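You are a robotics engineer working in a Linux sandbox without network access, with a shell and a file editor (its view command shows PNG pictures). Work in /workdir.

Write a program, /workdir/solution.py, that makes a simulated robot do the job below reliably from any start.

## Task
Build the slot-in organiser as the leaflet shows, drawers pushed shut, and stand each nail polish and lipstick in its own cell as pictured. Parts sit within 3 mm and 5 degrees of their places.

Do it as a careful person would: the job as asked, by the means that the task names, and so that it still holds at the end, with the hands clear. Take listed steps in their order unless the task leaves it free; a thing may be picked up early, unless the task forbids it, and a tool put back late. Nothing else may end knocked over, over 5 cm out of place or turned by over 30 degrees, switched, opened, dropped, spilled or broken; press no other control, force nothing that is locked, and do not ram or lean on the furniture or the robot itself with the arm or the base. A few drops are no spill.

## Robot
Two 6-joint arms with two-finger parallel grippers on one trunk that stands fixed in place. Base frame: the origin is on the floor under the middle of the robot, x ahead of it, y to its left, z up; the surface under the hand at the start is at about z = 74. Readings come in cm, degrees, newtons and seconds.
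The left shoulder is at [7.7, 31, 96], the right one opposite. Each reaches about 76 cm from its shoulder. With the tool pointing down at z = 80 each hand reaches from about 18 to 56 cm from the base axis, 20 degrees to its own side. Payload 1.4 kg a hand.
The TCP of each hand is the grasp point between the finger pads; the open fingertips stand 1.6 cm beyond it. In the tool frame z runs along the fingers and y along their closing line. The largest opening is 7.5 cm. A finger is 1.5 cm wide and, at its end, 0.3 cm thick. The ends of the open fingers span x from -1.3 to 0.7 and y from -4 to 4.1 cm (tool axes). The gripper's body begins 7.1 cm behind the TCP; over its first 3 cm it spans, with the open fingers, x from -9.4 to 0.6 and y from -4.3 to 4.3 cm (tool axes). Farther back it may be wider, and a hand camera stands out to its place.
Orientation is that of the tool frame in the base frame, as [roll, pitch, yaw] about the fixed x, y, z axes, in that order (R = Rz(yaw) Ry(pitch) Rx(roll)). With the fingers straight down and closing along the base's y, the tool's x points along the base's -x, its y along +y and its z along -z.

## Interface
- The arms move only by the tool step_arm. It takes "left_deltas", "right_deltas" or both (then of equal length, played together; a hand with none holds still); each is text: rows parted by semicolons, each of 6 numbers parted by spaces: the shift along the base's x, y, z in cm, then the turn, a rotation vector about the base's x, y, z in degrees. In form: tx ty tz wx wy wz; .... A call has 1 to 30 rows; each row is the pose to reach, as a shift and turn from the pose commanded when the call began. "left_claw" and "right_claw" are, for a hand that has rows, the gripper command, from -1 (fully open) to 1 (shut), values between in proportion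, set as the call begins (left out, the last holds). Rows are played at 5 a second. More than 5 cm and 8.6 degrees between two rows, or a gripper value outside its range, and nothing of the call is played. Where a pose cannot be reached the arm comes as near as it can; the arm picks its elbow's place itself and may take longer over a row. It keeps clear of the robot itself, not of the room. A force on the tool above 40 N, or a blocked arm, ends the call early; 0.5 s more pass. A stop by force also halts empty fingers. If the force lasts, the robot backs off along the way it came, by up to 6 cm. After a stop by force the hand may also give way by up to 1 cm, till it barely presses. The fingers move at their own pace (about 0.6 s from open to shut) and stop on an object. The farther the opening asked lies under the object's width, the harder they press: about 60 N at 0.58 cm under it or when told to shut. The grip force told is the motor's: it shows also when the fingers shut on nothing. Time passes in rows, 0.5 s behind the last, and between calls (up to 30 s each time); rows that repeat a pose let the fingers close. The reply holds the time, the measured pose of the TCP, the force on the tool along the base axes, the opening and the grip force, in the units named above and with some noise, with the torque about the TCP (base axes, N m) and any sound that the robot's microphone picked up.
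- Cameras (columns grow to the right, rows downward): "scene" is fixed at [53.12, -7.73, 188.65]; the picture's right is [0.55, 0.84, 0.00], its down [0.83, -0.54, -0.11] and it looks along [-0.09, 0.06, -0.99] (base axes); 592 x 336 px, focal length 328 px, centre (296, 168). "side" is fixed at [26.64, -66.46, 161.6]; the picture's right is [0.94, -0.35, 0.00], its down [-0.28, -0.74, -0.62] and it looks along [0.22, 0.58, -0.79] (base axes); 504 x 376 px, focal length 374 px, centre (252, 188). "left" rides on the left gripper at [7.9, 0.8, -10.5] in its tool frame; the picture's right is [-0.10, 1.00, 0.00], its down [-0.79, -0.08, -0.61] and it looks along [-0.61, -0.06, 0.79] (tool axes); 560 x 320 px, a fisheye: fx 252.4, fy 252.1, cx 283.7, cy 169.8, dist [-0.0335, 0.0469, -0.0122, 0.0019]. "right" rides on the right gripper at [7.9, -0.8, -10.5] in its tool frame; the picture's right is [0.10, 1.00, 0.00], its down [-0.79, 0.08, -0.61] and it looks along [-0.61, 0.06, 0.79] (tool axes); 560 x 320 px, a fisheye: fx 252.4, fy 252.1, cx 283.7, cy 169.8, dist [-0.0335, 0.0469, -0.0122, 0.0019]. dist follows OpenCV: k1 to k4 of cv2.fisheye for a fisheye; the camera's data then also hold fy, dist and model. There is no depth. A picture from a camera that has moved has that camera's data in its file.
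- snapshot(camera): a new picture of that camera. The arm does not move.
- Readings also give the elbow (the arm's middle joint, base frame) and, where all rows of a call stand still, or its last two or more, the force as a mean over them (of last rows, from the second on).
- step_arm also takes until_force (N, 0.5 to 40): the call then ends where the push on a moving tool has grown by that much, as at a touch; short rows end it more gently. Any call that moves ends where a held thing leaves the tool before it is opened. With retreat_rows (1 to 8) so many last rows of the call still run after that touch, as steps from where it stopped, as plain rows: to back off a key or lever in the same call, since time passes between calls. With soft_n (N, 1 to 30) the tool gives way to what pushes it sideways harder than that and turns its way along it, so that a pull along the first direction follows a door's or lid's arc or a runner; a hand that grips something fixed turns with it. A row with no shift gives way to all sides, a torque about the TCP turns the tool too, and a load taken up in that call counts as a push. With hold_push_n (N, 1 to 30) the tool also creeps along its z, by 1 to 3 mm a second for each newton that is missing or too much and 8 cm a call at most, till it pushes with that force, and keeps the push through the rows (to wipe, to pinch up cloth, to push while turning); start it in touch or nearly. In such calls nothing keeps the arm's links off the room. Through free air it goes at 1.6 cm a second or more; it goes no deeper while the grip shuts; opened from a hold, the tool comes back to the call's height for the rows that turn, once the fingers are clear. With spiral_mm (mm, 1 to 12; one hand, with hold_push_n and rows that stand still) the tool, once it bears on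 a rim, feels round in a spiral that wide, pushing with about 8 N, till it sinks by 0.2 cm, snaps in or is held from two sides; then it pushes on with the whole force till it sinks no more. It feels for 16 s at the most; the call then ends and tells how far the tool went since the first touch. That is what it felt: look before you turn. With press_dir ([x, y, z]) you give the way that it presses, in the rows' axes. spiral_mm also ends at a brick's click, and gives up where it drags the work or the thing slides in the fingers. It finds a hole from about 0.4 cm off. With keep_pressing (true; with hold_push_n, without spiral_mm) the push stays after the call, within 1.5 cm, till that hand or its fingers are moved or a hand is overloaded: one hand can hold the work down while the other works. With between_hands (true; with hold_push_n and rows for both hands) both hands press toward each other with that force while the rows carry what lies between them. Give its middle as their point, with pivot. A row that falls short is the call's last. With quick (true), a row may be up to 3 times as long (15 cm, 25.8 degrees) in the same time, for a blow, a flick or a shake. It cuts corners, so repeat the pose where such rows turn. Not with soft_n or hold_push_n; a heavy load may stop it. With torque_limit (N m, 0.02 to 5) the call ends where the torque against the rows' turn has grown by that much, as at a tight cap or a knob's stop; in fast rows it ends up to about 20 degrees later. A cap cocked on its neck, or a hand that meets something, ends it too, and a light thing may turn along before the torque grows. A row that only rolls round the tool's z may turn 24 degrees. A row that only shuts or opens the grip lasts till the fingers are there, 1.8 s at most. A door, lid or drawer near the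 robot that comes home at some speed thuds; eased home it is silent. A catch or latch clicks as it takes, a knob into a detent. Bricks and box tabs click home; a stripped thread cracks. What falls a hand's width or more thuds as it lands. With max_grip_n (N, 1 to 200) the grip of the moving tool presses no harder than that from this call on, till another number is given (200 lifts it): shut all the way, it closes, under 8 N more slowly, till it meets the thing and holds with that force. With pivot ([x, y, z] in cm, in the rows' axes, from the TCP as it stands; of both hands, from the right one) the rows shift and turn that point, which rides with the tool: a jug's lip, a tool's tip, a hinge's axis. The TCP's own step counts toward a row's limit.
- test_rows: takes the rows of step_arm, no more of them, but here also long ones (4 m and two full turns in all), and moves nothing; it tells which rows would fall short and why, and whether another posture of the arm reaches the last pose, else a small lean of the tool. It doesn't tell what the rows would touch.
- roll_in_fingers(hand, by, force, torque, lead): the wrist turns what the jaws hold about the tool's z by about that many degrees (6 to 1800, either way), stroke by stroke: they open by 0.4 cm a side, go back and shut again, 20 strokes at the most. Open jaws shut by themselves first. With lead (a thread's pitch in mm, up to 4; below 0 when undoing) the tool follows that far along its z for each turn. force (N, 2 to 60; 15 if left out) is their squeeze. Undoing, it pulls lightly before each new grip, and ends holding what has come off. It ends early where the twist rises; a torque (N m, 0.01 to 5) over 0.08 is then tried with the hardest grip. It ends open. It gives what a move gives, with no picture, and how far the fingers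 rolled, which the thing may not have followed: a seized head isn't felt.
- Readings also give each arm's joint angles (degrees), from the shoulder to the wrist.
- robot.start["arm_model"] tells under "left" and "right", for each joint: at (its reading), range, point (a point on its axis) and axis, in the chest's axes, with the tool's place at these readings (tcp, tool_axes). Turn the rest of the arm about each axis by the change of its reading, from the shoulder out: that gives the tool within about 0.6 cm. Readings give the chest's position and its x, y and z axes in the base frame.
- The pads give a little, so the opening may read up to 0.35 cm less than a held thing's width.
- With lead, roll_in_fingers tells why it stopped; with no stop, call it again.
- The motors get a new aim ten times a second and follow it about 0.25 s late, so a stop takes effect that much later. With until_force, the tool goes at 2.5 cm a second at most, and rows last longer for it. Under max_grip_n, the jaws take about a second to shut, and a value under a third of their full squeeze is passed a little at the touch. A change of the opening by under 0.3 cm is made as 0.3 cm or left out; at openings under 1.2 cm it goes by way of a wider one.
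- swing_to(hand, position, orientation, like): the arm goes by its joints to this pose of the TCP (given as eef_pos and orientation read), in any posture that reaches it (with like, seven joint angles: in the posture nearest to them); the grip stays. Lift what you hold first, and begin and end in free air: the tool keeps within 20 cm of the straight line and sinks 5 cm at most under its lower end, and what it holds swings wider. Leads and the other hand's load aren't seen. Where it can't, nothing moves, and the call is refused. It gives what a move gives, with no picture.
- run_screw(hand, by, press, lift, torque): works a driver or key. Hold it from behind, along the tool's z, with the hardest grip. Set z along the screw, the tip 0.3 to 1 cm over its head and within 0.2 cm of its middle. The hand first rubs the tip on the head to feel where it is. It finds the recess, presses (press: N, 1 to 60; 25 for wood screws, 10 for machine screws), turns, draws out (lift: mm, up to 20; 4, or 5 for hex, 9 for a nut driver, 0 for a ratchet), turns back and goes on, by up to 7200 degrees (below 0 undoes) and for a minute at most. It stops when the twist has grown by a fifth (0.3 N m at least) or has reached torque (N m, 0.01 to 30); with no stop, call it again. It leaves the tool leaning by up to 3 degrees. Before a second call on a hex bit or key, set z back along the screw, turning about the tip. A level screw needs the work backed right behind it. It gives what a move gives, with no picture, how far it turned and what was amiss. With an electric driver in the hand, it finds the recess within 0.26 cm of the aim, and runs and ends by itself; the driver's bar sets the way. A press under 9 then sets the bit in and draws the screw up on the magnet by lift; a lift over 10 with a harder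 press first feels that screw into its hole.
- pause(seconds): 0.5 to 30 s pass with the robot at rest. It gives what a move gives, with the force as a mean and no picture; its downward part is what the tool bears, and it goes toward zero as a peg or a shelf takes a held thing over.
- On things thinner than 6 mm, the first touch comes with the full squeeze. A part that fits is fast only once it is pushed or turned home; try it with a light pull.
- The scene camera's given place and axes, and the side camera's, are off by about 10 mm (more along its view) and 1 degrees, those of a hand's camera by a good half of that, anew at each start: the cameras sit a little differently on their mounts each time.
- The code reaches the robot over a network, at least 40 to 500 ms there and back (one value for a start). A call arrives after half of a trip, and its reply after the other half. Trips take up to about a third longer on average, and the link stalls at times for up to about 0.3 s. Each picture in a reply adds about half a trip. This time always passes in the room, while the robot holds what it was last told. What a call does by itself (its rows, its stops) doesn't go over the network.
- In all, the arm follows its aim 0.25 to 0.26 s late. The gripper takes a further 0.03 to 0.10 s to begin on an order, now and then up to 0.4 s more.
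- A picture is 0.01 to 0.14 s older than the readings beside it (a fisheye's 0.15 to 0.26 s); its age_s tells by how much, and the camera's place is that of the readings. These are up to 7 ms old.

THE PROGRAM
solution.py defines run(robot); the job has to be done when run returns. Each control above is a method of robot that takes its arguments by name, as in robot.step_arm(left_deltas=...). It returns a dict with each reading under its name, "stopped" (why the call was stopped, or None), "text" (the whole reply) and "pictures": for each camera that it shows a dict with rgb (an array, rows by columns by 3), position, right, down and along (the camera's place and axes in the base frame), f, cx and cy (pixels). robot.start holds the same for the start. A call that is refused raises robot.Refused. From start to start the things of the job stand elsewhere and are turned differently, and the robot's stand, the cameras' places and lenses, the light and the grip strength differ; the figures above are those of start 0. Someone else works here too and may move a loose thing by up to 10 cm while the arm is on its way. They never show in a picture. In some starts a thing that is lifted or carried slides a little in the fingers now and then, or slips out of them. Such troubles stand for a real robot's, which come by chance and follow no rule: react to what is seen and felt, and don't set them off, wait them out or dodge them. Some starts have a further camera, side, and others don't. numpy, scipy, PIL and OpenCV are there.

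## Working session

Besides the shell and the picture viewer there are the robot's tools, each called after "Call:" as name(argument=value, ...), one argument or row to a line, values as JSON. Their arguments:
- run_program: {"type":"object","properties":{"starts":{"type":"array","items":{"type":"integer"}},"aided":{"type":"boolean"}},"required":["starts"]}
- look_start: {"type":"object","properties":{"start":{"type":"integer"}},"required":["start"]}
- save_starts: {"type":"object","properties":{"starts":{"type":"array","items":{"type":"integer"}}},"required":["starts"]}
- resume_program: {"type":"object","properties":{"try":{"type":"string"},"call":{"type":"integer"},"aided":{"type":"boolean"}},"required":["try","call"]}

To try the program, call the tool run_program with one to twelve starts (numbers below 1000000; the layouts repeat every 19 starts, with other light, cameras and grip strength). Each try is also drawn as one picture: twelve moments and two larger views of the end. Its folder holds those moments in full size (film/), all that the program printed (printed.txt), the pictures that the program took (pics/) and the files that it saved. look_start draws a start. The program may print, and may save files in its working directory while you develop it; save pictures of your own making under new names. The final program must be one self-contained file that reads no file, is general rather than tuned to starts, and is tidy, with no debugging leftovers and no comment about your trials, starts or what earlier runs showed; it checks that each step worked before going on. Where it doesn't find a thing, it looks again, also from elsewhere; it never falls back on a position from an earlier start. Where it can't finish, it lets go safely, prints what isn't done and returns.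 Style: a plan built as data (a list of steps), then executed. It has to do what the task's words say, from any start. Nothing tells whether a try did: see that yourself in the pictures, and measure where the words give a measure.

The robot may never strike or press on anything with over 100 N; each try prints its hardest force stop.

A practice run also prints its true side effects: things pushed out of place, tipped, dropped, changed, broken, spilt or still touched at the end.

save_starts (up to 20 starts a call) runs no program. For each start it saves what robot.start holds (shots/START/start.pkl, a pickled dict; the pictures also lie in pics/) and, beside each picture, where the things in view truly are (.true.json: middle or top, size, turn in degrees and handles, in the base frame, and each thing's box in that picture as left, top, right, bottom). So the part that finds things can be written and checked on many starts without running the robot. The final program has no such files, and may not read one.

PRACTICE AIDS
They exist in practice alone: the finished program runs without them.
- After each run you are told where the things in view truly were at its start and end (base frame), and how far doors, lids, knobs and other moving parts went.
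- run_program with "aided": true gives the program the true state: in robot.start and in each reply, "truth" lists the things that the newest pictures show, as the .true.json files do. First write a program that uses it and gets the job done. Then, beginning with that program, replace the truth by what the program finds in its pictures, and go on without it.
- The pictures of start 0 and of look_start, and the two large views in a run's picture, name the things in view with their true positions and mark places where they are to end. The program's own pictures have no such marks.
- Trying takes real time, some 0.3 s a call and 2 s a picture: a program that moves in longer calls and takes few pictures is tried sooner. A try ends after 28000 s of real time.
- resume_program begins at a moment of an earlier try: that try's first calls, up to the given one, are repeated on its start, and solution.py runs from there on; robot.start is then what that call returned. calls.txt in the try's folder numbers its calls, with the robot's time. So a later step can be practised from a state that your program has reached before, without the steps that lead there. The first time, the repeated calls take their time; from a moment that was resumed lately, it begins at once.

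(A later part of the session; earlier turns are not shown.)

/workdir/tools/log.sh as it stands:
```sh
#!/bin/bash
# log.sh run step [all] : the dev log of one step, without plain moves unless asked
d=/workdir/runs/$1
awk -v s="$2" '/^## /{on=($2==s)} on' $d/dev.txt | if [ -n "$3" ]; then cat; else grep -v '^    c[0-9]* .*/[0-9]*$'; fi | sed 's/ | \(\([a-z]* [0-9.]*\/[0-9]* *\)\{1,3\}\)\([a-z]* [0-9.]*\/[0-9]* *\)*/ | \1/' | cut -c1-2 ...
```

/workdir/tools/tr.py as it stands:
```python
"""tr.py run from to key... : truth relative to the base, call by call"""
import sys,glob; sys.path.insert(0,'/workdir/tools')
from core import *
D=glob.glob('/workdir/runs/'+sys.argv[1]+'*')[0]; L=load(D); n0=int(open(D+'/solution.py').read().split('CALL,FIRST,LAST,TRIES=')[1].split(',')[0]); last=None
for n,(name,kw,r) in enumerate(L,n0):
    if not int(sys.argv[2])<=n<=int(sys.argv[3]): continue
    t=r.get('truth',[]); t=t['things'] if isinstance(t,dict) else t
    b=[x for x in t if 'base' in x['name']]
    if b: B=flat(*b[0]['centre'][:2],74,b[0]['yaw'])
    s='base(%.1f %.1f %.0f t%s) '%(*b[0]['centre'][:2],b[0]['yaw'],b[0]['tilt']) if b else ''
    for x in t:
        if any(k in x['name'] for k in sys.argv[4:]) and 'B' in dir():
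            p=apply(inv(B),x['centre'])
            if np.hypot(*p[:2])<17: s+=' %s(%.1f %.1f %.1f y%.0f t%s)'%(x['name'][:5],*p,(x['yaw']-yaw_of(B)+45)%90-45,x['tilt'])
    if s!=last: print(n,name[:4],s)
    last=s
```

View /workdir/v/a.png

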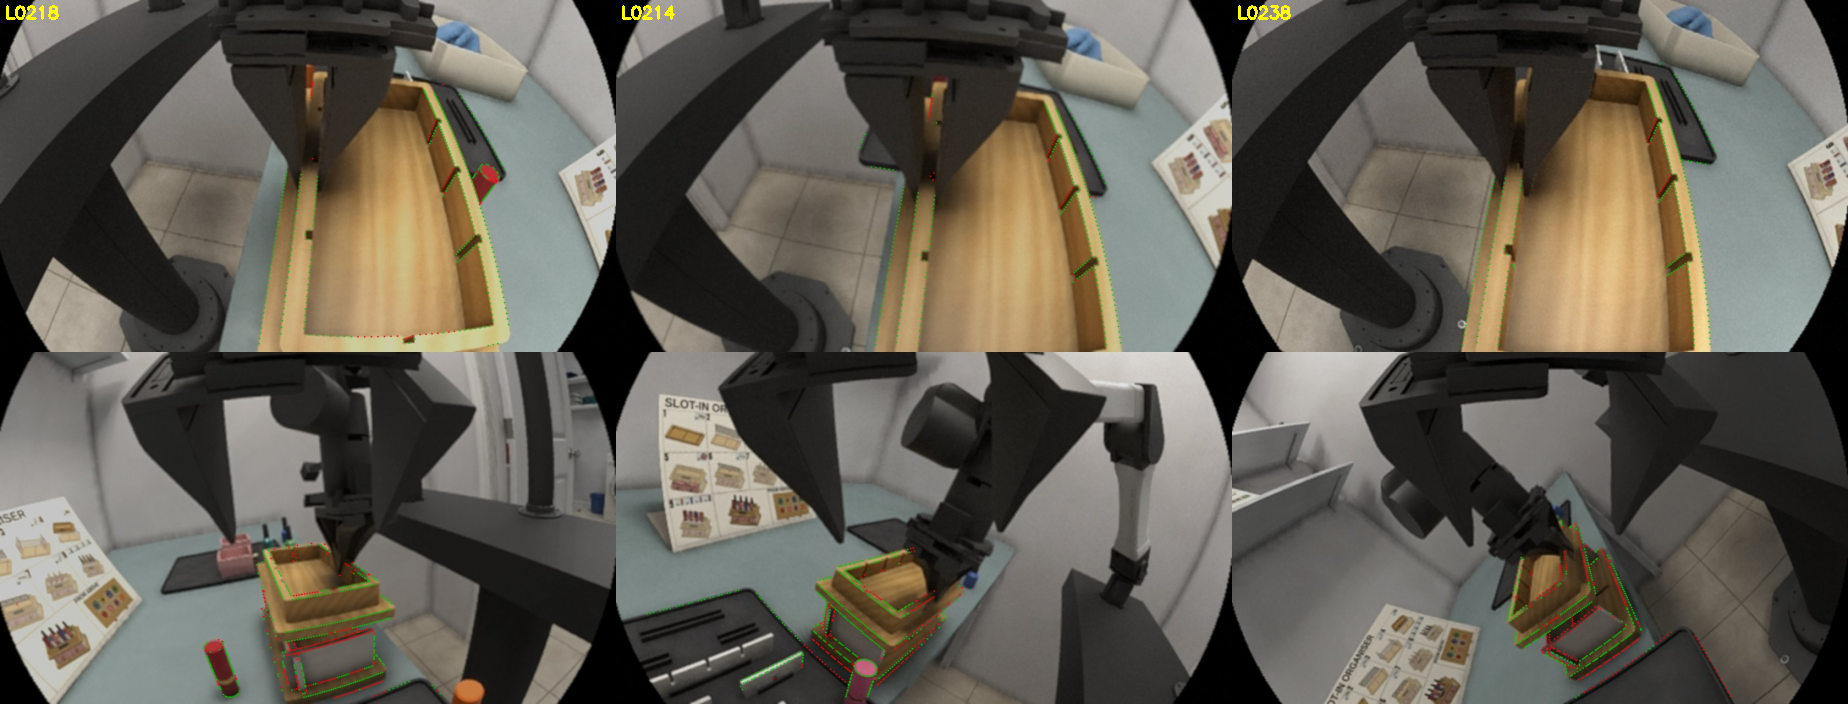

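```bash
cd /workdir; python3 - <<'E'
import cv2,numpy as np
a=cv2.imread('runs/026_start14/L0218.jpg')[640+320:,360:860]; b=cv2.imread('runs/026_start14/L0220.jpg'); c=cv2.imread('runs/026_start4/L0214.jpg')[640+320:,260:760]
cv2.imwrite('v/a.png',np.hstack([cv2.resize(x,None,fx=1.7,fy=1.7,interpolation=cv2.INTER_CUBIC) for x in (a,c)]))
E
tools/log.sh 026_start14 7 | grep -A1 'L21[58] \|L22[05] ' | grep truth | cut -c1-170;  tools/log.sh 026_start14 6 | tail -5 | cut -c1-200; python3 tools/tr.py 026_start14 150 203 side back 2>&1 | tail -4
```

```text
     truth dec err[-1.44 0.26 -0.14] yaw -88.6/-89 tilt 6.4/6 bas err[-1.59 0.46 0.15] yaw -89.8/-89 tilt 0.4/0
     truth dec err[-1.47 0.19 -0.11] yaw -89.3/-89 tilt 5.6/5 bas err[-1.53 0.43 0.15] yaw -89.6/-89 tilt 0.4/0
     truth bas err[-1.10 0.41 0.15] yaw -89.2/-89 tilt 0.4/0 bacpan err[-1.09 0.49 0.17] yaw 90.9/91 tilt 0.4/0
     truth bas err[-6.30 -5.57 0.00] yaw -7.2/-89 tilt 0.0/0 bacpan err[-9.54 -1.89 0.02] yaw 172.9/91 tilt 0.1/0
     truth dec err[-1.56 0.23 -0.04] yaw -89.9/-90 tilt 5.5/7 bas err[-1.72 0.68 0.15] yaw -90.3/-89 tilt 0.4/0
   misfit 0.13 [0.04 0.02 0.00 0.4 0.1 0.2]
  L200 0.5s l[-0.05 -0.02 0.15 0.0 -0.2 -0.1] r[0.02 0.01 -0.04 -0.0 -0.0 -0.0] | rigsid 0.93/97 bas 0.92/212 bacpan 0.93/163 
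     truth rigsid err[-1.77 0.54 0.20] yaw 0.4/1 tilt 0.4/0 bas err[-1.67 0.46 0.16] yaw -89.7/-89 tilt 0.4/0
   misfit 0.18 [0.03 0.07 -0.02 0.2 0.4 0.1]
== 7 call 200 cpu 65
190 step base(39.5 -4.3 -89 t0)  back (-0.0 3.7 3.8 y0 t1) side (-8.9 0.2 3.8 y0 t0) side (8.8 0.0 5.2 y0 t1)
191 step base(39.5 -4.3 -89 t0)  back (-0.0 3.7 3.8 y0 t0) side (-8.9 0.2 3.8 y0 t0) side (8.9 0.1 3.9 y0 t1)
192 step base(39.6 -4.3 -90 t0)  back (0.0 3.7 3.8 y0 t0) side (-8.9 0.0 3.8 y0 t0) side (8.9 0.2 3.8 y1 t1)
193 step base(39.5 -4.3 -89 t0)  back (0.1 3.7 3.8 y0 t0) side (-8.9 0.2 3.8 y0 t0) side (8.9 0.1 3.8 y0 t0)
```

View /workdir/v/a.png

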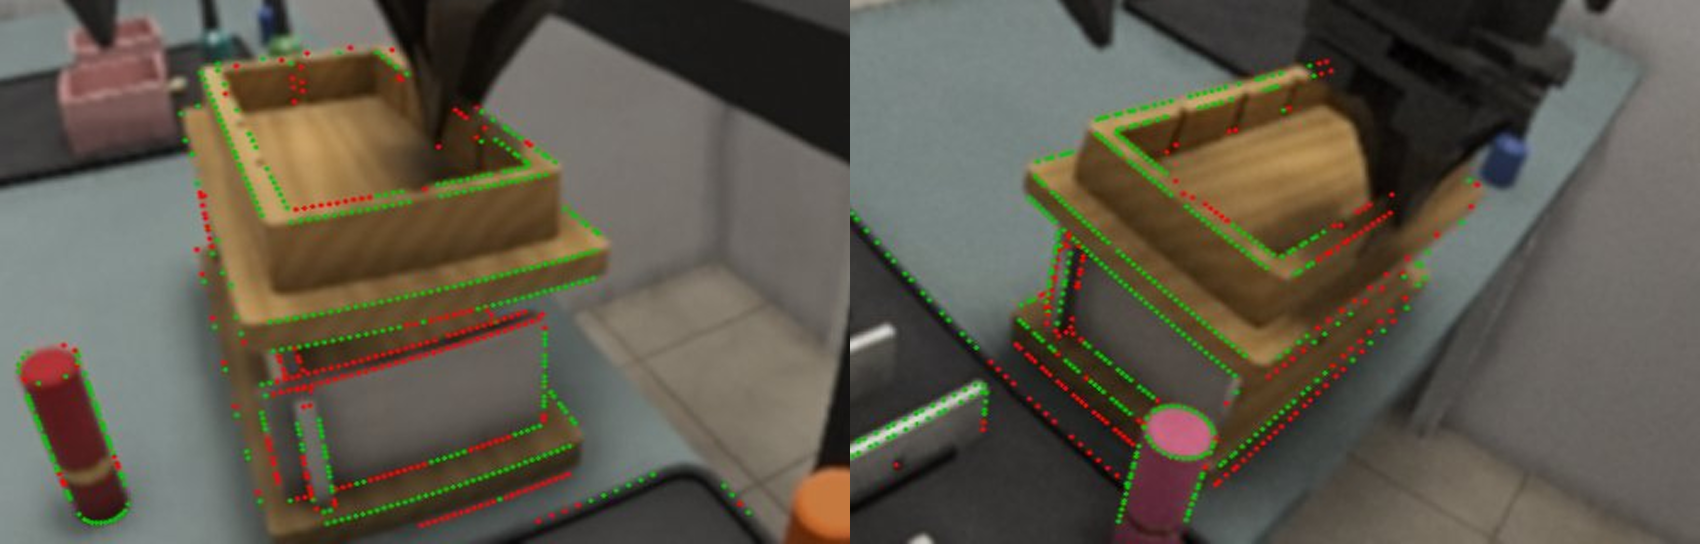

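```bash
cd /workdir && wc -l src/* && cat src/40_fit.py
```

```text
   127 src/10_geom.py
    61 src/20_cam.py
   214 src/30_shapes.py
    57 src/35_gripper.py
   248 src/40_fit.py
   198 src/50_arm.py
   352 src/60_world.py
   202 src/65_find.py
   103 src/70_grasp.py
   138 src/72_motion.py
   156 src/75_survey.py
   128 src/80_strokes.py
   237 src/82_handling.py
   260 src/85_steps.py
    33 src/88_recover.py
    43 src/90_plan.py
  2557 total
# ----------------------------------------------------------------------------------------------
# Fitting shapes to the edges in pictures
# ----------------------------------------------------------------------------------------------


# Hue, its leeway and the least saturation of each paint.
PAINTS = {"red": (359, 7, 0.52), "orange": (21, 7, 0.56), "yellow": (51, 9, 0.5), "green": (106, 18, 0.33),
          "teal": (177, 14, 0.36), "blue": (226, 8, 0.4), "purple": (285, 18, 0.27), "pink": (343, 7, 0.3)}


def ramp(value, low, high):
    return np.clip((value - low) / (high - low), 0, 1)


def likeness(material, rgb, faint=False):
    """How much each colour looks like the material, from 0 to 1; a paint may be allowed to look faint, as it does
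    in glare and in shadow."""
    r, g, b = rgb[..., 0], rgb[..., 1], rgb[..., 2]
    top, low = rgb.max(-1) + 1, rgb.min(-1) + 1
    if material == "wood":
        return ramp((r - b) / top, 0.17, 0.3) * ramp((g - b) / (np.abs(r - b) + 1), 0.25, 0.38) * ramp(r, 40, 70)
    if material == "white":
        return ramp(low / top, 0.66, 0.8) * ramp(top, 65, 105) * ramp(r / (g + 1), 0.93, 0.97)
    if material == "rose":
        return ramp((r - g) / top, 0.06, 0.14) * ramp((g - b) / (np.abs(r - b) + 1), 0.45, 0.3) * ramp(r, 60, 90)
    if material == "table":
        green = ramp((g - r) / top, 0.02, 0.05) * ramp(np.abs(g - b) / top, 0.09, 0.05)
        return green * ramp(low / top, 0.7, 0.8) * ramp(top, 65, 85) * ramp(top, 225, 200)
    if material == "dark":
        return ramp(top, 125, 85) * ramp(top - low, 45, 25)
    hue, leeway, saturation = PAINTS[material]
    off = np.abs(wrap(np.degrees(np.arctan2(math.sqrt(3) * (g - b), 2 * r - g - b)) - hue))
    if faint:
        return ramp(1 - low / top, 0.1, 0.2) * ramp(off, 3 * leeway, 2 * leeway)
    return ramp(1 - low / top, saturation - 0.14, saturation) * ramp(off, 1.8 * leeway, leeway) * ramp(top, 25, 45)


# The colour mix that is higher on a part than beside it.
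CONTRAST = {"wood": (1, 0.15, -1), "rose": (1, -0.6, 0), "dark": (-0.4, -0.4, -0.4)}


class Node:
    """A pose that a fit may change."""

    def __init__(self, T):
        self.T = np.array(T, float)


class Body:
    """A shape or a picture that rides on a node."""

    def __init__(self, what, node, at=None):
        self.what, self.node, self.at = what, node, np.eye(4) if at is None else at

    @property
    def T(self):
        return self.node.T @ self.at


class Edges:
    """The visible edge pieces of one body in one view, and how well the picture fits beside each."""

    FINE = 0.5

    def __init__(self, view, body, screens):
        self.view, self.body = view, body
        picture, to_camera = view.what, inv(view.T) @ body.T
        p, t, out, inward, kind = body.what.outline(inv(to_camera)[:3, 3])
        P = apply(to_camera, p)
        pixels = picture.project(P)
        keep = picture.inside(pixels, 5) & (P[:, 2] > 1)
        world = apply(body.T, p + 0.02 * out)
        for screen in screens:
            if keep.any():
                back = inv(screen.T)
                keep[keep] = ~screen.what.hides(apply(back, view.T[:3, 3]), apply(back, world[keep]))
        p, t, inward, kind, P, pixels = (a[keep] for a in (p, t, inward, kind, P, pixels))
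        slope = np.stack([(picture.project(P + d) - pixels) / 1e-3 for d in 1e-3 * np.eye(3)], -1)
        run = np.einsum("nij,nj->ni", slope, t @ to_camera[:3, :3].T)
        normal = unit(run[:, ::-1] * (1, -1))
        normal *= np.where(np.einsum("ni,nij,nj->n", normal, slope, inward @ to_camera[:3, :3].T) > 0, -1, 1)[:, None]
        weight = np.minimum(1, np.linalg.norm(run, axis=1) / 16) * self._clear(p, t, pixels, normal)
        keep = np.diff(np.floor(np.cumsum(np.minimum(1, 2 * weight))), prepend=0) > 0
        self.p, self.kind, self.pixels, self.normal = p[keep], kind[keep, None], pixels[keep], normal[keep]
        self.weight = np.maximum(weight[keep], 0.5)
        self.slope = np.einsum("ni,nij->nj", self.normal, slope[keep])

    @staticmethod
    def _clear(p, t, pixels, normal):
        """Low for pieces that another edge runs close beside."""
        clear = np.ones(len(p))
        if len(p) > 1:
            i, j = cKDTree(pixels).query_pairs(5.0, output_type="ndarray").T
            gap = np.abs(((pixels[j] - pixels[i]) * normal[i]).sum(1))
            other = np.linalg.norm(np.cross(p[j] - p[i], t[i]), axis=1) > 0.15
            beside = other & (np.abs((normal[i] * normal[j]).sum(1)) > 0.9)
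            for k in (i, j):
                np.minimum.at(clear, k[beside], 0.15 + 0.85 * ramp(gap[beside], 2.0, 3.5))
        return clear

    def search(self, radius):
        """Scores every place along each piece's normal."""
        picture, material = self.view.what, self.body.what.material
        self.places = np.arange(-radius - 3, radius + 3.01, self.FINE)
        line = self.pixels[:, None] + self.places[:, None] * self.normal[:, None]
        side = 1.3 * self.normal[:, None, ::-1] * (1, -1)
        colours = sum(picture.colours(line + k * side) for k in (-1, 0, 1)) / 3
        change = ndimage.gaussian_filter1d(colours, 0.6 / self.FINE, axis=1, order=1, mode="nearest") / self.FINE
        self.strength = np.linalg.norm(change, axis=-1) / math.sqrt(3)
        own = likeness(material, colours)
        if material in PAINTS:
            own = np.maximum(own, 0.5 * likeness(material, colours, faint=True))
            own = np.where(self.kind == CAP, likeness("dark", colours), own)
        glossy = (self.kind == CAP) | (self.kind == BRIGHT) & (material == "rose")
        if glossy.any():
            own = np.maximum(own, glossy * likeness("white", colours))
        beyond = np.roll(own, -round(2.5 / self.FINE), axis=1) * (material == "dark")
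        own = np.roll(own, round(2 / self.FINE), axis=1) * (1 - beyond)
        outer = 0.2 - (change @ CONTRAST[material]) / (self.strength + 1) if material in CONTRAST else 1
        falls = np.where(self.kind == BRIGHT, -change.mean(-1) / (self.strength + 1), outer)
        gate = (0.1 + 0.9 * own) * (0.05 + 0.95 * ramp(falls, 0.0, 0.3)) * picture.inside(line)
        crest = self.strength / (ndimage.maximum_filter1d(self.strength, round(3 / self.FINE) + 1, axis=1) + 1e-6)
        self.score = gate * crest**4 * self.strength**2 / (self.strength**2 + 20)

    def nearest(self, width):
        """For each piece the best edge near it: its distance in pixels and its score."""
        s = self.strength
        peak = (s[:, 1:-1] >= s[:, :-2]) & (s[:, 1:-1] > s[:, 2:])
        nearness = 1 / (1 + (self.places[1:-1] / width) ** 2)
        k = np.argmax(peak * self.score[:, 1:-1] * nearness, axis=1) + 1
        rows = np.arange(len(k))
        a, b, c = s[rows, k - 1], s[rows, k], s[rows, k + 1]
        between = np.clip(0.5 * (a - c) / np.minimum(a - 2 * b + c, -1e-6), -1, 1)
        return self.places[k] + between * self.FINE, self.score[rows, k] * peak[rows, k - 1]

    def jacobian(self, slots):
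        """How far each piece moves along its normal for steps of the free nodes."""
        J = np.zeros((len(self.p), 6 * len(slots)))
        world, pull = apply(self.body.T, self.p), self.slope @ self.view.T[:3, :3].T
        for node, sign in ((self.body.node, 1), (self.view.node, -1)):
            if node in slots:
                local, along = apply(inv(node.T), world), pull @ node.T[:3, :3]
                J[:, slots[node]] += sign * np.c_[along, np.cross(local, along) * RAD]
        return J


class Fit:
    """Finds the poses of free nodes from the edges of bodies in views and from ties between nodes."""

    def __init__(self):
        self.slots, self.ties, self.sights, self.edges = {}, [], [], []
        self.random = np.random.default_rng(0)

    def tie(self, node, to, at, spread, pivot=None):
        """Frees a node: it lies near `at` on the node `to` (None for the room). The spread is six deviations or
        a covariance, in the node's axes moved by `pivot`."""
        self.slots.setdefault(node, slice(6 * len(self.slots), 6 * len(self.slots) + 6))
        root = np.diag(spread) if np.ndim(spread) == 1 else np.linalg.cholesky(spread)
        self.ties.append((node, to, at, np.linalg.inv(root), np.eye(4) if pivot is None else pivot))

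    def see(self, view, bodies, screens=()):
        hiding = [b for b in list(bodies) + list(screens) if hasattr(b.what, "hides")]
        self.sights += [(view, body, hiding) for body in bodies]

    def _prior(self):
        A, r = np.zeros((6 * len(self.ties), 6 * len(self.slots))), np.zeros(6 * len(self.ties))
        for index, (node, to, at, stiffness, pivot) in enumerate(self.ties):
            rows, home = slice(6 * index, 6 * index + 6), (at if to is None else to.T @ at) @ pivot
            r[rows] = -stiffness @ offset(home, node.T @ pivot)
            A[rows, self.slots[node]] = stiffness @ adjoint(inv(pivot))
            if to in self.slots:
                A[rows, self.slots[to]] -= stiffness @ adjoint(inv(home) @ to.T)
        return A.T @ A, A.T @ r

    def _move(self, x):
        for node, slot in self.slots.items():
            node.T = node.T @ step(x[slot])

    def _look(self, radius):
        self.edges = [e for e in (Edges(*sight) for sight in self.sights) if len(e.p)]
        for e in self.edges:
            e.search(radius)
        return bool(self.edges)

    def sweep(self, radius=24, tries=1200):
        """Tries many poses within the ties and moves to the one that lays most pieces on edges."""
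        if not self._look(radius):
            return self
        H, g = self._prior()
        J = np.vstack([e.jacobian(self.slots) for e in self.edges])
        score = np.vstack([e.score * e.weight[:, None] for e in self.edges])
        some = np.linspace(0, len(J) - 1, min(len(J), 220)).astype(int)
        J, score = J[some], score[some] * 100 / len(some)
        root, home = np.linalg.cholesky(np.linalg.inv(H)), np.linalg.solve(H, g)
        reach, axes = np.linalg.svd(J @ root, full_matrices=False)[1:]
        root = root @ axes[reach > 0.3 * math.sqrt(len(J))].T
        if not root.shape[1]:
            return self
        moves, rest = J @ root / Edges.FINE, J @ home / Edges.FINE + (score.shape[1] - 1) / 2
        rows = np.arange(len(J))
        crowd = self.random.normal(size=(2 * tries, root.shape[1]))
        crowd[0] = np.linalg.lstsq(J @ root, -J @ home, rcond=None)[0]
        shape = np.linalg.cholesky(np.linalg.inv(moves.T @ moves * Edges.FINE**2 / len(J) + np.eye(root.shape[1]) * 4))
        for blur in (4.0, 3.0, 2.2, 1.6, 1.2, 0.9, 0.7):
            bell = np.exp(-0.5 * (np.arange(-24, 25) * Edges.FINE / blur) ** 2)
            wide = ndimage.grey_dilation(np.log(score + 1e-3), structure=np.log(bell + 1e-9)[None], mode="nearest")
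            wide = np.exp(wide)
            wide[:, [0, -1]] = 0
            at = np.clip(np.rint(crowd @ moves.T + rest).astype(int), 0, wide.shape[1] - 1)
            merit = wide[rows, at].sum(1) - 0.4 * (crowd**2).sum(1)
            best = crowd[np.argsort(-merit)[:tries // 30]]
            jitter = self.random.normal(size=(tries, root.shape[1])) @ shape.T
            crowd = np.vstack([best, np.repeat(best, 30, 0) + jitter * blur * self.random.uniform(0.1, 0.7, (tries, 1))])
        self._move(home + root @ best[0])
        return self

    def refine(self, widths=(2.0, 1.2, 0.8, 0.6)):
        """Draws the pieces onto the edges next to them."""
        for width in widths:
            H, g = self._prior()
            self.covariance = np.linalg.inv(H)
            if not self._look(max(3, round(2.5 * width))):
                break
            J = np.vstack([e.jacobian(self.slots) for e in self.edges])
            d, score = np.hstack([e.nearest(width) for e in self.edges])
            weight, x = score * np.concatenate([e.weight for e in self.edges]), np.zeros(len(g))
            for _ in range(6):
                w = weight / (1 + ((d - J @ x) / width) ** 2) ** 2
                self.covariance = np.linalg.inv(H + J.T @ (J * w[:, None]))
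                x = self.covariance @ (g + J.T @ (w * d))
            self._move(x)
        return self

    def support(self, body=None, view=None):
        """The share of a body's visible pieces that lie on an edge, and their number."""
        hits = count = 0.0
        for e in self.edges:
            if body in (None, e.body) and view in (None, e.view):
                d, score = e.nearest(0.8)
                hits += (e.weight * ramp(score, 0.1, 0.4) * ramp(np.abs(d), 1.4, 0.7)).sum()
                count += e.weight.sum()
        return hits / max(count, 1e-6), count

    def doubt(self, node):
        """The covariance that is left in a node's pose, in its own axes."""
        return self.covariance[self.slots[node], self.slots[node]]
```

```bash
cd /workdir && cat src/60_world.py
```

```text
# ----------------------------------------------------------------------------------------------
# What is known of the room, and the robot's moves and looks in it
# ----------------------------------------------------------------------------------------------

TABLE, LONGEST_ROW = 74.0, (4.8, 8.3)

# How far a thing may lie from where it is taken to be: deviations along and about its axes.
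ROUGH = np.array([1.2, 1.2, 0.05, 0.2, 0.2, 4.0])
STANDING = np.array([0.3, 0.3, 0.05, 0.2, 0.2, 2.0])
IN_HAND = np.array([0.4, 0.05, 0.4, 1.2, 4.0, 1.0])
RUNNING = np.array([0.1, 0.8, 0.03, 0.2, 0.1, 1.0])
LET_GO = np.array([0.15, 0.15, 0.25, 1.5, 1.5, 1.0])
SEATED = np.array([0.03, 0.03, 0.03, 0.3, 0.1, 0.1])
DENSITY = {"wood": 0.65, "white": 1.15, "rose": 1.0}


class Failed(Exception):
    """A step that did not work out."""


class Blocked(Failed):
    """A move that the robot did not finish."""


class Thing:
    """A part: loose in the room, or riding at a pose on a hand or on the base."""

    def __init__(self, name, shape):
        self.name, self.shape = name, shape
        self.on, self.at, self.spread = None, None, np.zeros(6)
        self.pivot = np.eye(4)
        self.attempts = 0
        low, high = shape.hull
        self.middle = (low + high) / 2
        self.weight = DENSITY.get(shape.material, 0.8) * np.prod(np.diff(shape.boxes, axis=1), -1).sum() / 100
        self.balls = np.vstack([self._filled(b) for b in ([shape.hull] if isinstance(shape, Solid) else shape.boxes)])

    @staticmethod
    def _filled(b):
        radius = min(0.75, (b[1] - b[0]).min() / 2)
        marks = [np.linspace(low + radius, high - radius, math.ceil((high - low - 2 * radius) / 1.6 - 1e-6) + 1)
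                 for low, high in b.T]
        return np.array([(*point, radius) for point in itertools.product(*marks)])

    @property
    def T(self):
        return self.at if self.on is None else self.on.T @ self.at

    @property
    def centre(self):
        return apply(self.T, self.middle)

    @property
    def held(self):
        return isinstance(self.on, Arm)

    def rides_on(self, other):
        return self.on is other or isinstance(self.on, Thing) and self.on.rides_on(other)

    def put(self, on, at, spread, pivot=None):
        self.on, self.at, self.spread = on, np.array(at), np.array(spread, float)
        self.pivot = np.eye(4) if pivot is None else pivot


def gaps_to_boxes(balls, T, boxes):
    """The distance from each ball to the boxes of something that stands at T."""
    points = apply(inv(T), balls[:, :3])[:, None]
    beyond = np.maximum(boxes[:, 0] - points, points - boxes[:, 1])
    distance = np.linalg.norm(np.maximum(beyond, 0), axis=-1) + np.minimum(beyond.max(-1), 0)
    return distance.min(1) - balls[:, 3]


def gaps_to_balls(a, b):
    return (cdist(a[:, :3], b[:, :3]) - b[:, 3]).min(1) - a[:, 3]


class World:
    def __init__(self, robot):
        self.robot = robot
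        self.left, self.right = self.arms = [Arm(name, robot.start) for name in ("left", "right")]
        self.things = {name: Thing(name, shape) for name, shape in SHAPES.items()}
        self.fixtures, self.top, self.tints, self.scene_shift = [], None, {}, np.zeros(3)
        self.site, self.rack_home, self.rack_near, self.kept_free = None, None, None, np.zeros((0, 4))

    def __getitem__(self, name):
        return self.things[name]

    def other(self, arm):
        return self.left if arm is self.right else self.right

    def known(self):
        return [thing for thing in self.things.values() if thing.at is not None]

    def trays(self):
        return [thing for thing in self.known() if thing.shape in (TRAY, RACK)]

    def small(self):
        """The bottles and drawers that stand about."""
        return [thing for thing in self.known() if thing.on is None and thing.name in POLISHES + LIPSTICKS + DRAWERS]

    def near(self, point, count=6, reach=22.0):
        """The things that stand next to a point."""
        things = [thing for thing in self.known() if not thing.held]
        far = {thing: gaps_to_boxes(np.r_[point, 0][None], thing.T, thing.shape.hull[None])[0] for thing in things}
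        return [thing for thing in sorted(things, key=far.get)[:count] if far[thing] < reach]

    def floor(self, point):
        """The height of what a thing stands on at a point."""
        on_tray = any((np.abs(apply(inv(tray.T), point)[:2]) < tray.shape.hull[1, :2]).all() for tray in self.trays())
        return TABLE + TRAY_FLOOR * on_tray

    def on_table(self, points):
        """How far points lie inside the table's edge."""
        return -(points[..., :2] @ self.top[:, :2].T + self.top[:, 2]).max(-1)

    def play(self, arm, readings, push=(0, 0, 0), spot=(0, 0, 0), rest=0, claw=None, nudges=()):
        """Takes a hand through readings, one for each row, while its push changes to the one given; nudges add
        to the push row by row."""
        shares = np.r_[np.minimum(1, np.arange(1, len(readings) + 1) / min(len(readings), 5)), np.ones(rest)][:, None]
        pushes, spots = arm.push + shares * (push - arm.push), arm.spot + shares * (spot - arm.spot)
        pushes[:len(nudges)] += np.reshape(nudges, (-1, 3))
        rows = [arm.sent]
        for T in map(arm.command, list(readings) + [readings[-1]] * rest, pushes, spots):
            count = 1 + int(max(np.array(apart(rows[-1], T)) / LONGEST_ROW))
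            rows += [blend(rows[-1], T, (k + 1) / count) for k in range(count)]
        arm.push, arm.spot, arm.aim = np.array(push, float), np.array(spot, float), readings[-1]
        for first in range(1, len(rows), 30):
            self._send(arm, rows[first:first + 30], claw)

    def _send(self, arm, rows, claw):
        deltas = [np.r_[T[:3, 3] - arm.sent[:3, 3], rotvec(T[:3, :3] @ arm.sent[:3, :3].T)] for T in rows]
        arguments = {arm.name + "_deltas": ";".join(" ".join(f"{v:.4f}" for v in row) for row in deltas)}
        if claw is not None:
            arguments[arm.name + "_claw"] = claw
        try:
            reply = self.robot.step_arm(**arguments)
        except self.robot.Refused as refusal:
            arm.aim = arm.read.copy()
            raise Blocked(str(refusal)) from refusal
        for each in self.arms:
            each.take(reply)
        arm.sent = rows[-1]
        if reply["stopped"] or "as far as the arm can" in reply["text"]:
            arm.aim, arm.push, arm.trim = arm.read.copy(), np.zeros(3), np.zeros(3)
            arm.sent = arm.read.copy() if reply["stopped"] else arm.command(arm.read, arm.push, arm.spot)
            raise Blocked(reply["stopped"] or f"the {arm.name} arm could not go on")

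    def move(self, arm, poses, pace=1.0, turning=4.0, rest=2, **pushing):
        """Moves a hand through true poses, on straight lines."""
        self.play(arm, paced(arm.aim, [arm.reading(T) for T in poses], pace, turning), rest=rest, **pushing)

    def glide(self, arm, poses, pace=1.0, turning=4.0, learning=0.5):
        """Moves a hand through free air, and learns by how much it misses its aim."""
        self.move(arm, poses, pace, turning, rest=3)
        miss = arm.aim[:3, 3] - arm.read[:3, 3]
        if np.linalg.norm(miss) > 1.4:
            self.move(arm, [shift(z=2) @ arm.T], 0.6)
            raise Failed(f"something is in the way of the {arm.name} hand")
        arm.trim = np.clip(arm.trim + learning * miss, -0.7, 0.7)

    def relax(self, arm):
        """Lets a hand stay where it has got to, without pushing."""
        self.play(arm, [blend(arm.aim, arm.read, share) for share in (0.5, 1)], rest=1)

    def grip(self, arm, opening):
        """Sets the fingers to an opening; at 0 they shut on what is between them."""
        if not opening or abs(opening - arm.opening) > 0.3:
            claw = float(np.clip(1 - 2 * opening / 7.55, -1, 1))
            self.play(arm, [arm.aim], arm.push, arm.spot, rest=1 if opening > arm.opening else 3, claw=claw)

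    def picture(self, camera, balance=False):
        picture = Picture(self.robot.snapshot(camera=camera)["pictures"][camera])
        if balance:
            self.tints.setdefault(camera, []).extend(table_tint(picture))
        if self.tints.get(camera):
            picture.balance(np.median(self.tints[camera], 0))
        return picture

    def calibrate(self, arm, pictures):
        """Finds where a hand's camera sits, from the outline of its fingers at given openings."""
        node, tool, fit = Node(arm.given_mount), Node(np.eye(4)), Fit()
        fit.tie(node, None, arm.given_mount, [0.55, 0.55, 0.55, 0.45, 0.45, 0.45])
        for picture, opening in pictures:
            fit.see(Body(picture, node), [Body(Fingers(opening), tool)])
        fit.sweep(40).sweep(10).refine()
        arm.mount = node.T
        return fit.support()[0] > 0.8

    def gaps(self, balls, but=()):
        """For each ball the distance (up to 5) to the table, the trunk, the fixtures and what no hand holds."""
        least = np.minimum(np.minimum(balls[:, 2] - balls[:, 3] - TABLE, trunk_gaps(balls, balls[:, 3]) + 0.5), 5.0)
        for thing in self.known() + self.fixtures:
            if thing not in but and not thing.held:
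                T = thing.T
                close = gaps_to_boxes(balls, T, thing.shape.hull[None]) < least
                least[close] = np.minimum(least[close], gaps_to_boxes(balls[close], T, thing.shape.boxes))
        return least

    def room(self, poses, balls, but=()):
        """The least gap that balls riding on each of many poses leave to what stands about."""
        points = np.swapaxes(poses[:, :3, :3] @ balls[:, :3].T, 1, 2) + poses[:, None, :3, 3]
        every = np.c_[points.reshape(-1, 3), np.tile(balls[:, 3], len(poses))]
        return self.gaps(every, but).reshape(len(poses), len(balls)).min(1)

    def look(self, arms, things):
        """Takes a picture with each of these hands and fits the hands and these things to them."""
        return sighting(self, {arm: self.hand_picture(arm) for arm in arms}, things)

    def hand_picture(self, arm, balance=False):
        picture = self.picture(arm.name, balance)
        arm.read = picture.T @ inv(arm.given_mount)
        return picture


class Sight:
    """Pictures of the hands' cameras taken at one moment, and what they tell about hands and things. With `wider`
    over 1, the hands and what they hold are sought farther from where they are taken to be."""

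    def __init__(self, world, pictures, things, wider=1.0):
        self.world, self.wider = world, wider
        self.things = [thing for thing in things if thing.at is not None]
        self.nodes = {each: Node(each.T) for each in world.arms + world.known()}
        self.views = {arm: Body(picture, self.nodes[arm], arm.mount) for arm, picture in pictures.items()}
        self.bodies = {thing: Body(thing.shape, self.nodes[thing]) for thing in world.known()}
        near = [thing for thing in world.known() if thing not in self.things
                and any(np.linalg.norm(thing.centre - other.centre) < 22 for other in self.things)]
        self.screens = [self.bodies[thing] for thing in near]
        self.screens += [Body(Gripper(arm.opening), self.nodes[arm]) for arm in world.arms]
        self.last, self.alone, self.shown, self.strays = None, {}, {}, []

    def _see(self, fit, arms, things, bodies=None):
        rest = [self.bodies[thing] for thing in self.things if thing not in things]
        for arm in arms:
            fit.see(self.views[arm], bodies or [self.bodies[thing] for thing in things], rest + self.screens)
        return fit

    def _sweep(self, fit, mover, radius, tries):
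        """Sweeps for a hand or a thing, and takes along what rides on it."""
        before = self.nodes[mover].T
        for reach in (radius, 20)[:1 + (radius > 45)]:
            fit.sweep(round(reach), tries)
        for thing in self.bodies:
            if thing.rides_on(mover):
                self.nodes[thing].T = self.nodes[mover].T @ inv(before) @ self.nodes[thing].T

    def _spread(self, thing):
        if thing in self.strays:
            return ROUGH * (1.2, 1.2, 1, 1, 1, 1.5)
        return np.maximum(thing.spread, IN_HAND * self.wider / 1.5) if thing.held and self.wider > 1 else thing.spread

    def _tie(self, fit, thing):
        fit.tie(self.nodes[thing], self.nodes.get(thing.on), thing.at, self._spread(thing), thing.pivot)

    def _sweep_hand(self, arm):
        standing = [thing for thing in self.things if not thing.held]
        loose = min([thing.spread[:2].max() for thing in standing if thing.on is None], default=0.0)
        spread = arm.spread(self.wider) + rotated(np.diag([loose, loose, 0, 0, 0, loose * 2]) ** 2, arm.read[:3, :3].T)
        size, fit = math.sqrt(np.diag(spread) @ [1, 1, 1, 0.1, 0.1, 0.1] / 3), Fit()
        fit.tie(self.nodes[arm], None, arm.T, spread)
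        self._see(fit, [arm], standing)
        if arm.holds in self.things:
            held = Body(arm.holds.shape, self.nodes[arm], inv(self.nodes[arm].T) @ self.nodes[arm.holds].T)
            self._see(fit, [other for other in self.views if other is not arm], [arm.holds], [held])
        if size > 0.1:
            self._sweep(fit, arm, min(70, 8 + 30 * size), 1200 if self.wider == 1 else 3600)

    def _sweep_thing(self, thing, arms):
        spread, fit = self._spread(thing), Fit()
        size = spread[:3].max() + 0.1 * spread[3:].max()
        if size > 0.35:
            self._tie(fit, thing)
            self._sweep(self._see(fit, arms, [thing]), thing, min(40, 6 + 20 * size), 600)

    def fit(self):
        """Sweeps for each hand, then for each uncertain thing, and refines all together. A loose thing that does not
        show among others that do is sought farther off."""
        for arm in sorted(self.views, key=lambda each: each.holds is not None):
            if arm.holds in self.things and len(self.views) > 1:
                self._sweep_thing(arm.holds, [arm])
            self._sweep_hand(arm)
        for thing in self.things:
            if thing.held or len(self.things) > 1:
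                self._sweep_thing(thing, self.views)
        self.settle()
        if any(self.sure(thing, 30) for thing in self.things if not thing.held):
            self.strays = [thing for thing in self.things
                           if thing.on is None and self.shown[thing][0] < 0.5 and self.shown[thing][1] > 20]
        for thing in self.strays:
            self._sweep_thing(thing, self.views)
        return self.settle() if self.strays else self

    def settle(self):
        self.last = fit = Fit()
        for arm in self.views:
            fit.tie(self.nodes[arm], None, arm.T, arm.spread(self.wider))
        for thing in self.things:
            self._tie(fit, thing)
        self._see(fit, self.views, self.things).refine()
        self.alone = {thing: fit.support(self.bodies[thing]) for thing in self.things}
        for thing in self.things:
            shares, pieces = np.array([self.alone[each] for each in self.things if each is thing or each.rides_on(thing)]).T
            self.shown[thing] = (shares @ pieces / max(pieces.sum(), 1e-6), pieces.sum())
        return self

    def borne_out(self):
        """How well the worst of the pictures, and what the hands hold, agree with the fit."""
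        shares = [self.last.support(view=view) for view in self.views.values()]
        shares += [self.shown[thing] for thing in self.things if thing.held]
        return min([share for share, pieces in shares if pieces > 15], default=0.0)

    def merit(self):
        """By how many pieces the fit is borne out rather than not."""
        share, pieces = self.last.support()
        return (share - 0.45) * pieces

    def sure(self, thing, pieces=15):
        """Whether a thing, with what it carries, showed where it was fitted."""
        least = (0.42 if isinstance(thing.shape, Round) else 0.58) + 0.1 * (thing in self.strays)
        return (np.array([self.shown[thing], self.alone[thing]]) > [(least, pieces), (0.7, 40)]).all(1).any()

    def placed(self, arm):
        """Whether the pictures tell where a hand is: by what it sees, or by what it is seen to hold."""
        shares = [self.last.support(self.bodies[thing], self.views[arm]) for thing in self.things if not thing.held]
        shares += [self.last.support(self.bodies[arm.holds], view) for other, view in self.views.items()
                   if arm.holds in self.things and other is not arm and self.placed(other)]
        return self.last.support(view=self.views[arm])[0] > 0.45 and any(s > 0.62 and n > 15 for s, n in shares)

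    def adopt(self):
        """Takes over the hands and the things that were well seen."""
        for arm in filter(self.placed, self.views):
            arm.learn(self.nodes[arm].T, self.last.doubt(self.nodes[arm]))
        for thing in filter(self.sure, self.things):
            node = self.nodes[thing]
            thing.at = node.T if thing.on is None else inv(self.nodes[thing.on].T) @ node.T
            if thing.on is None:
                left = np.sqrt(np.diag(self.last.doubt(node)))
                thing.spread = np.minimum(self._spread(thing), np.maximum(left, [0.1, 0.1, 0.03, 0.1, 0.1, 0.4]))
            elif thing.held and len(self.views) > 1:
                thing.spread = np.minimum(thing.spread, IN_HAND / 2.5)
        return self


def sighting(world, pictures, things):
    """The best fit to some pictures; one that agrees with nothing is left out."""
    sight = Sight(world, pictures, things).fit()
    if sight.borne_out() < 0.68:
        wide = Sight(world, pictures, things, 2.5).fit()
        sight = wide if wide.last.support()[0] > sight.last.support()[0] + 0.04 else sight
    good = {arm: picture for arm, picture in pictures.items() if arm.holds or sight.placed(arm)}
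    return sighting(world, good, things) if 0 < len(good) < len(pictures) else sight
```

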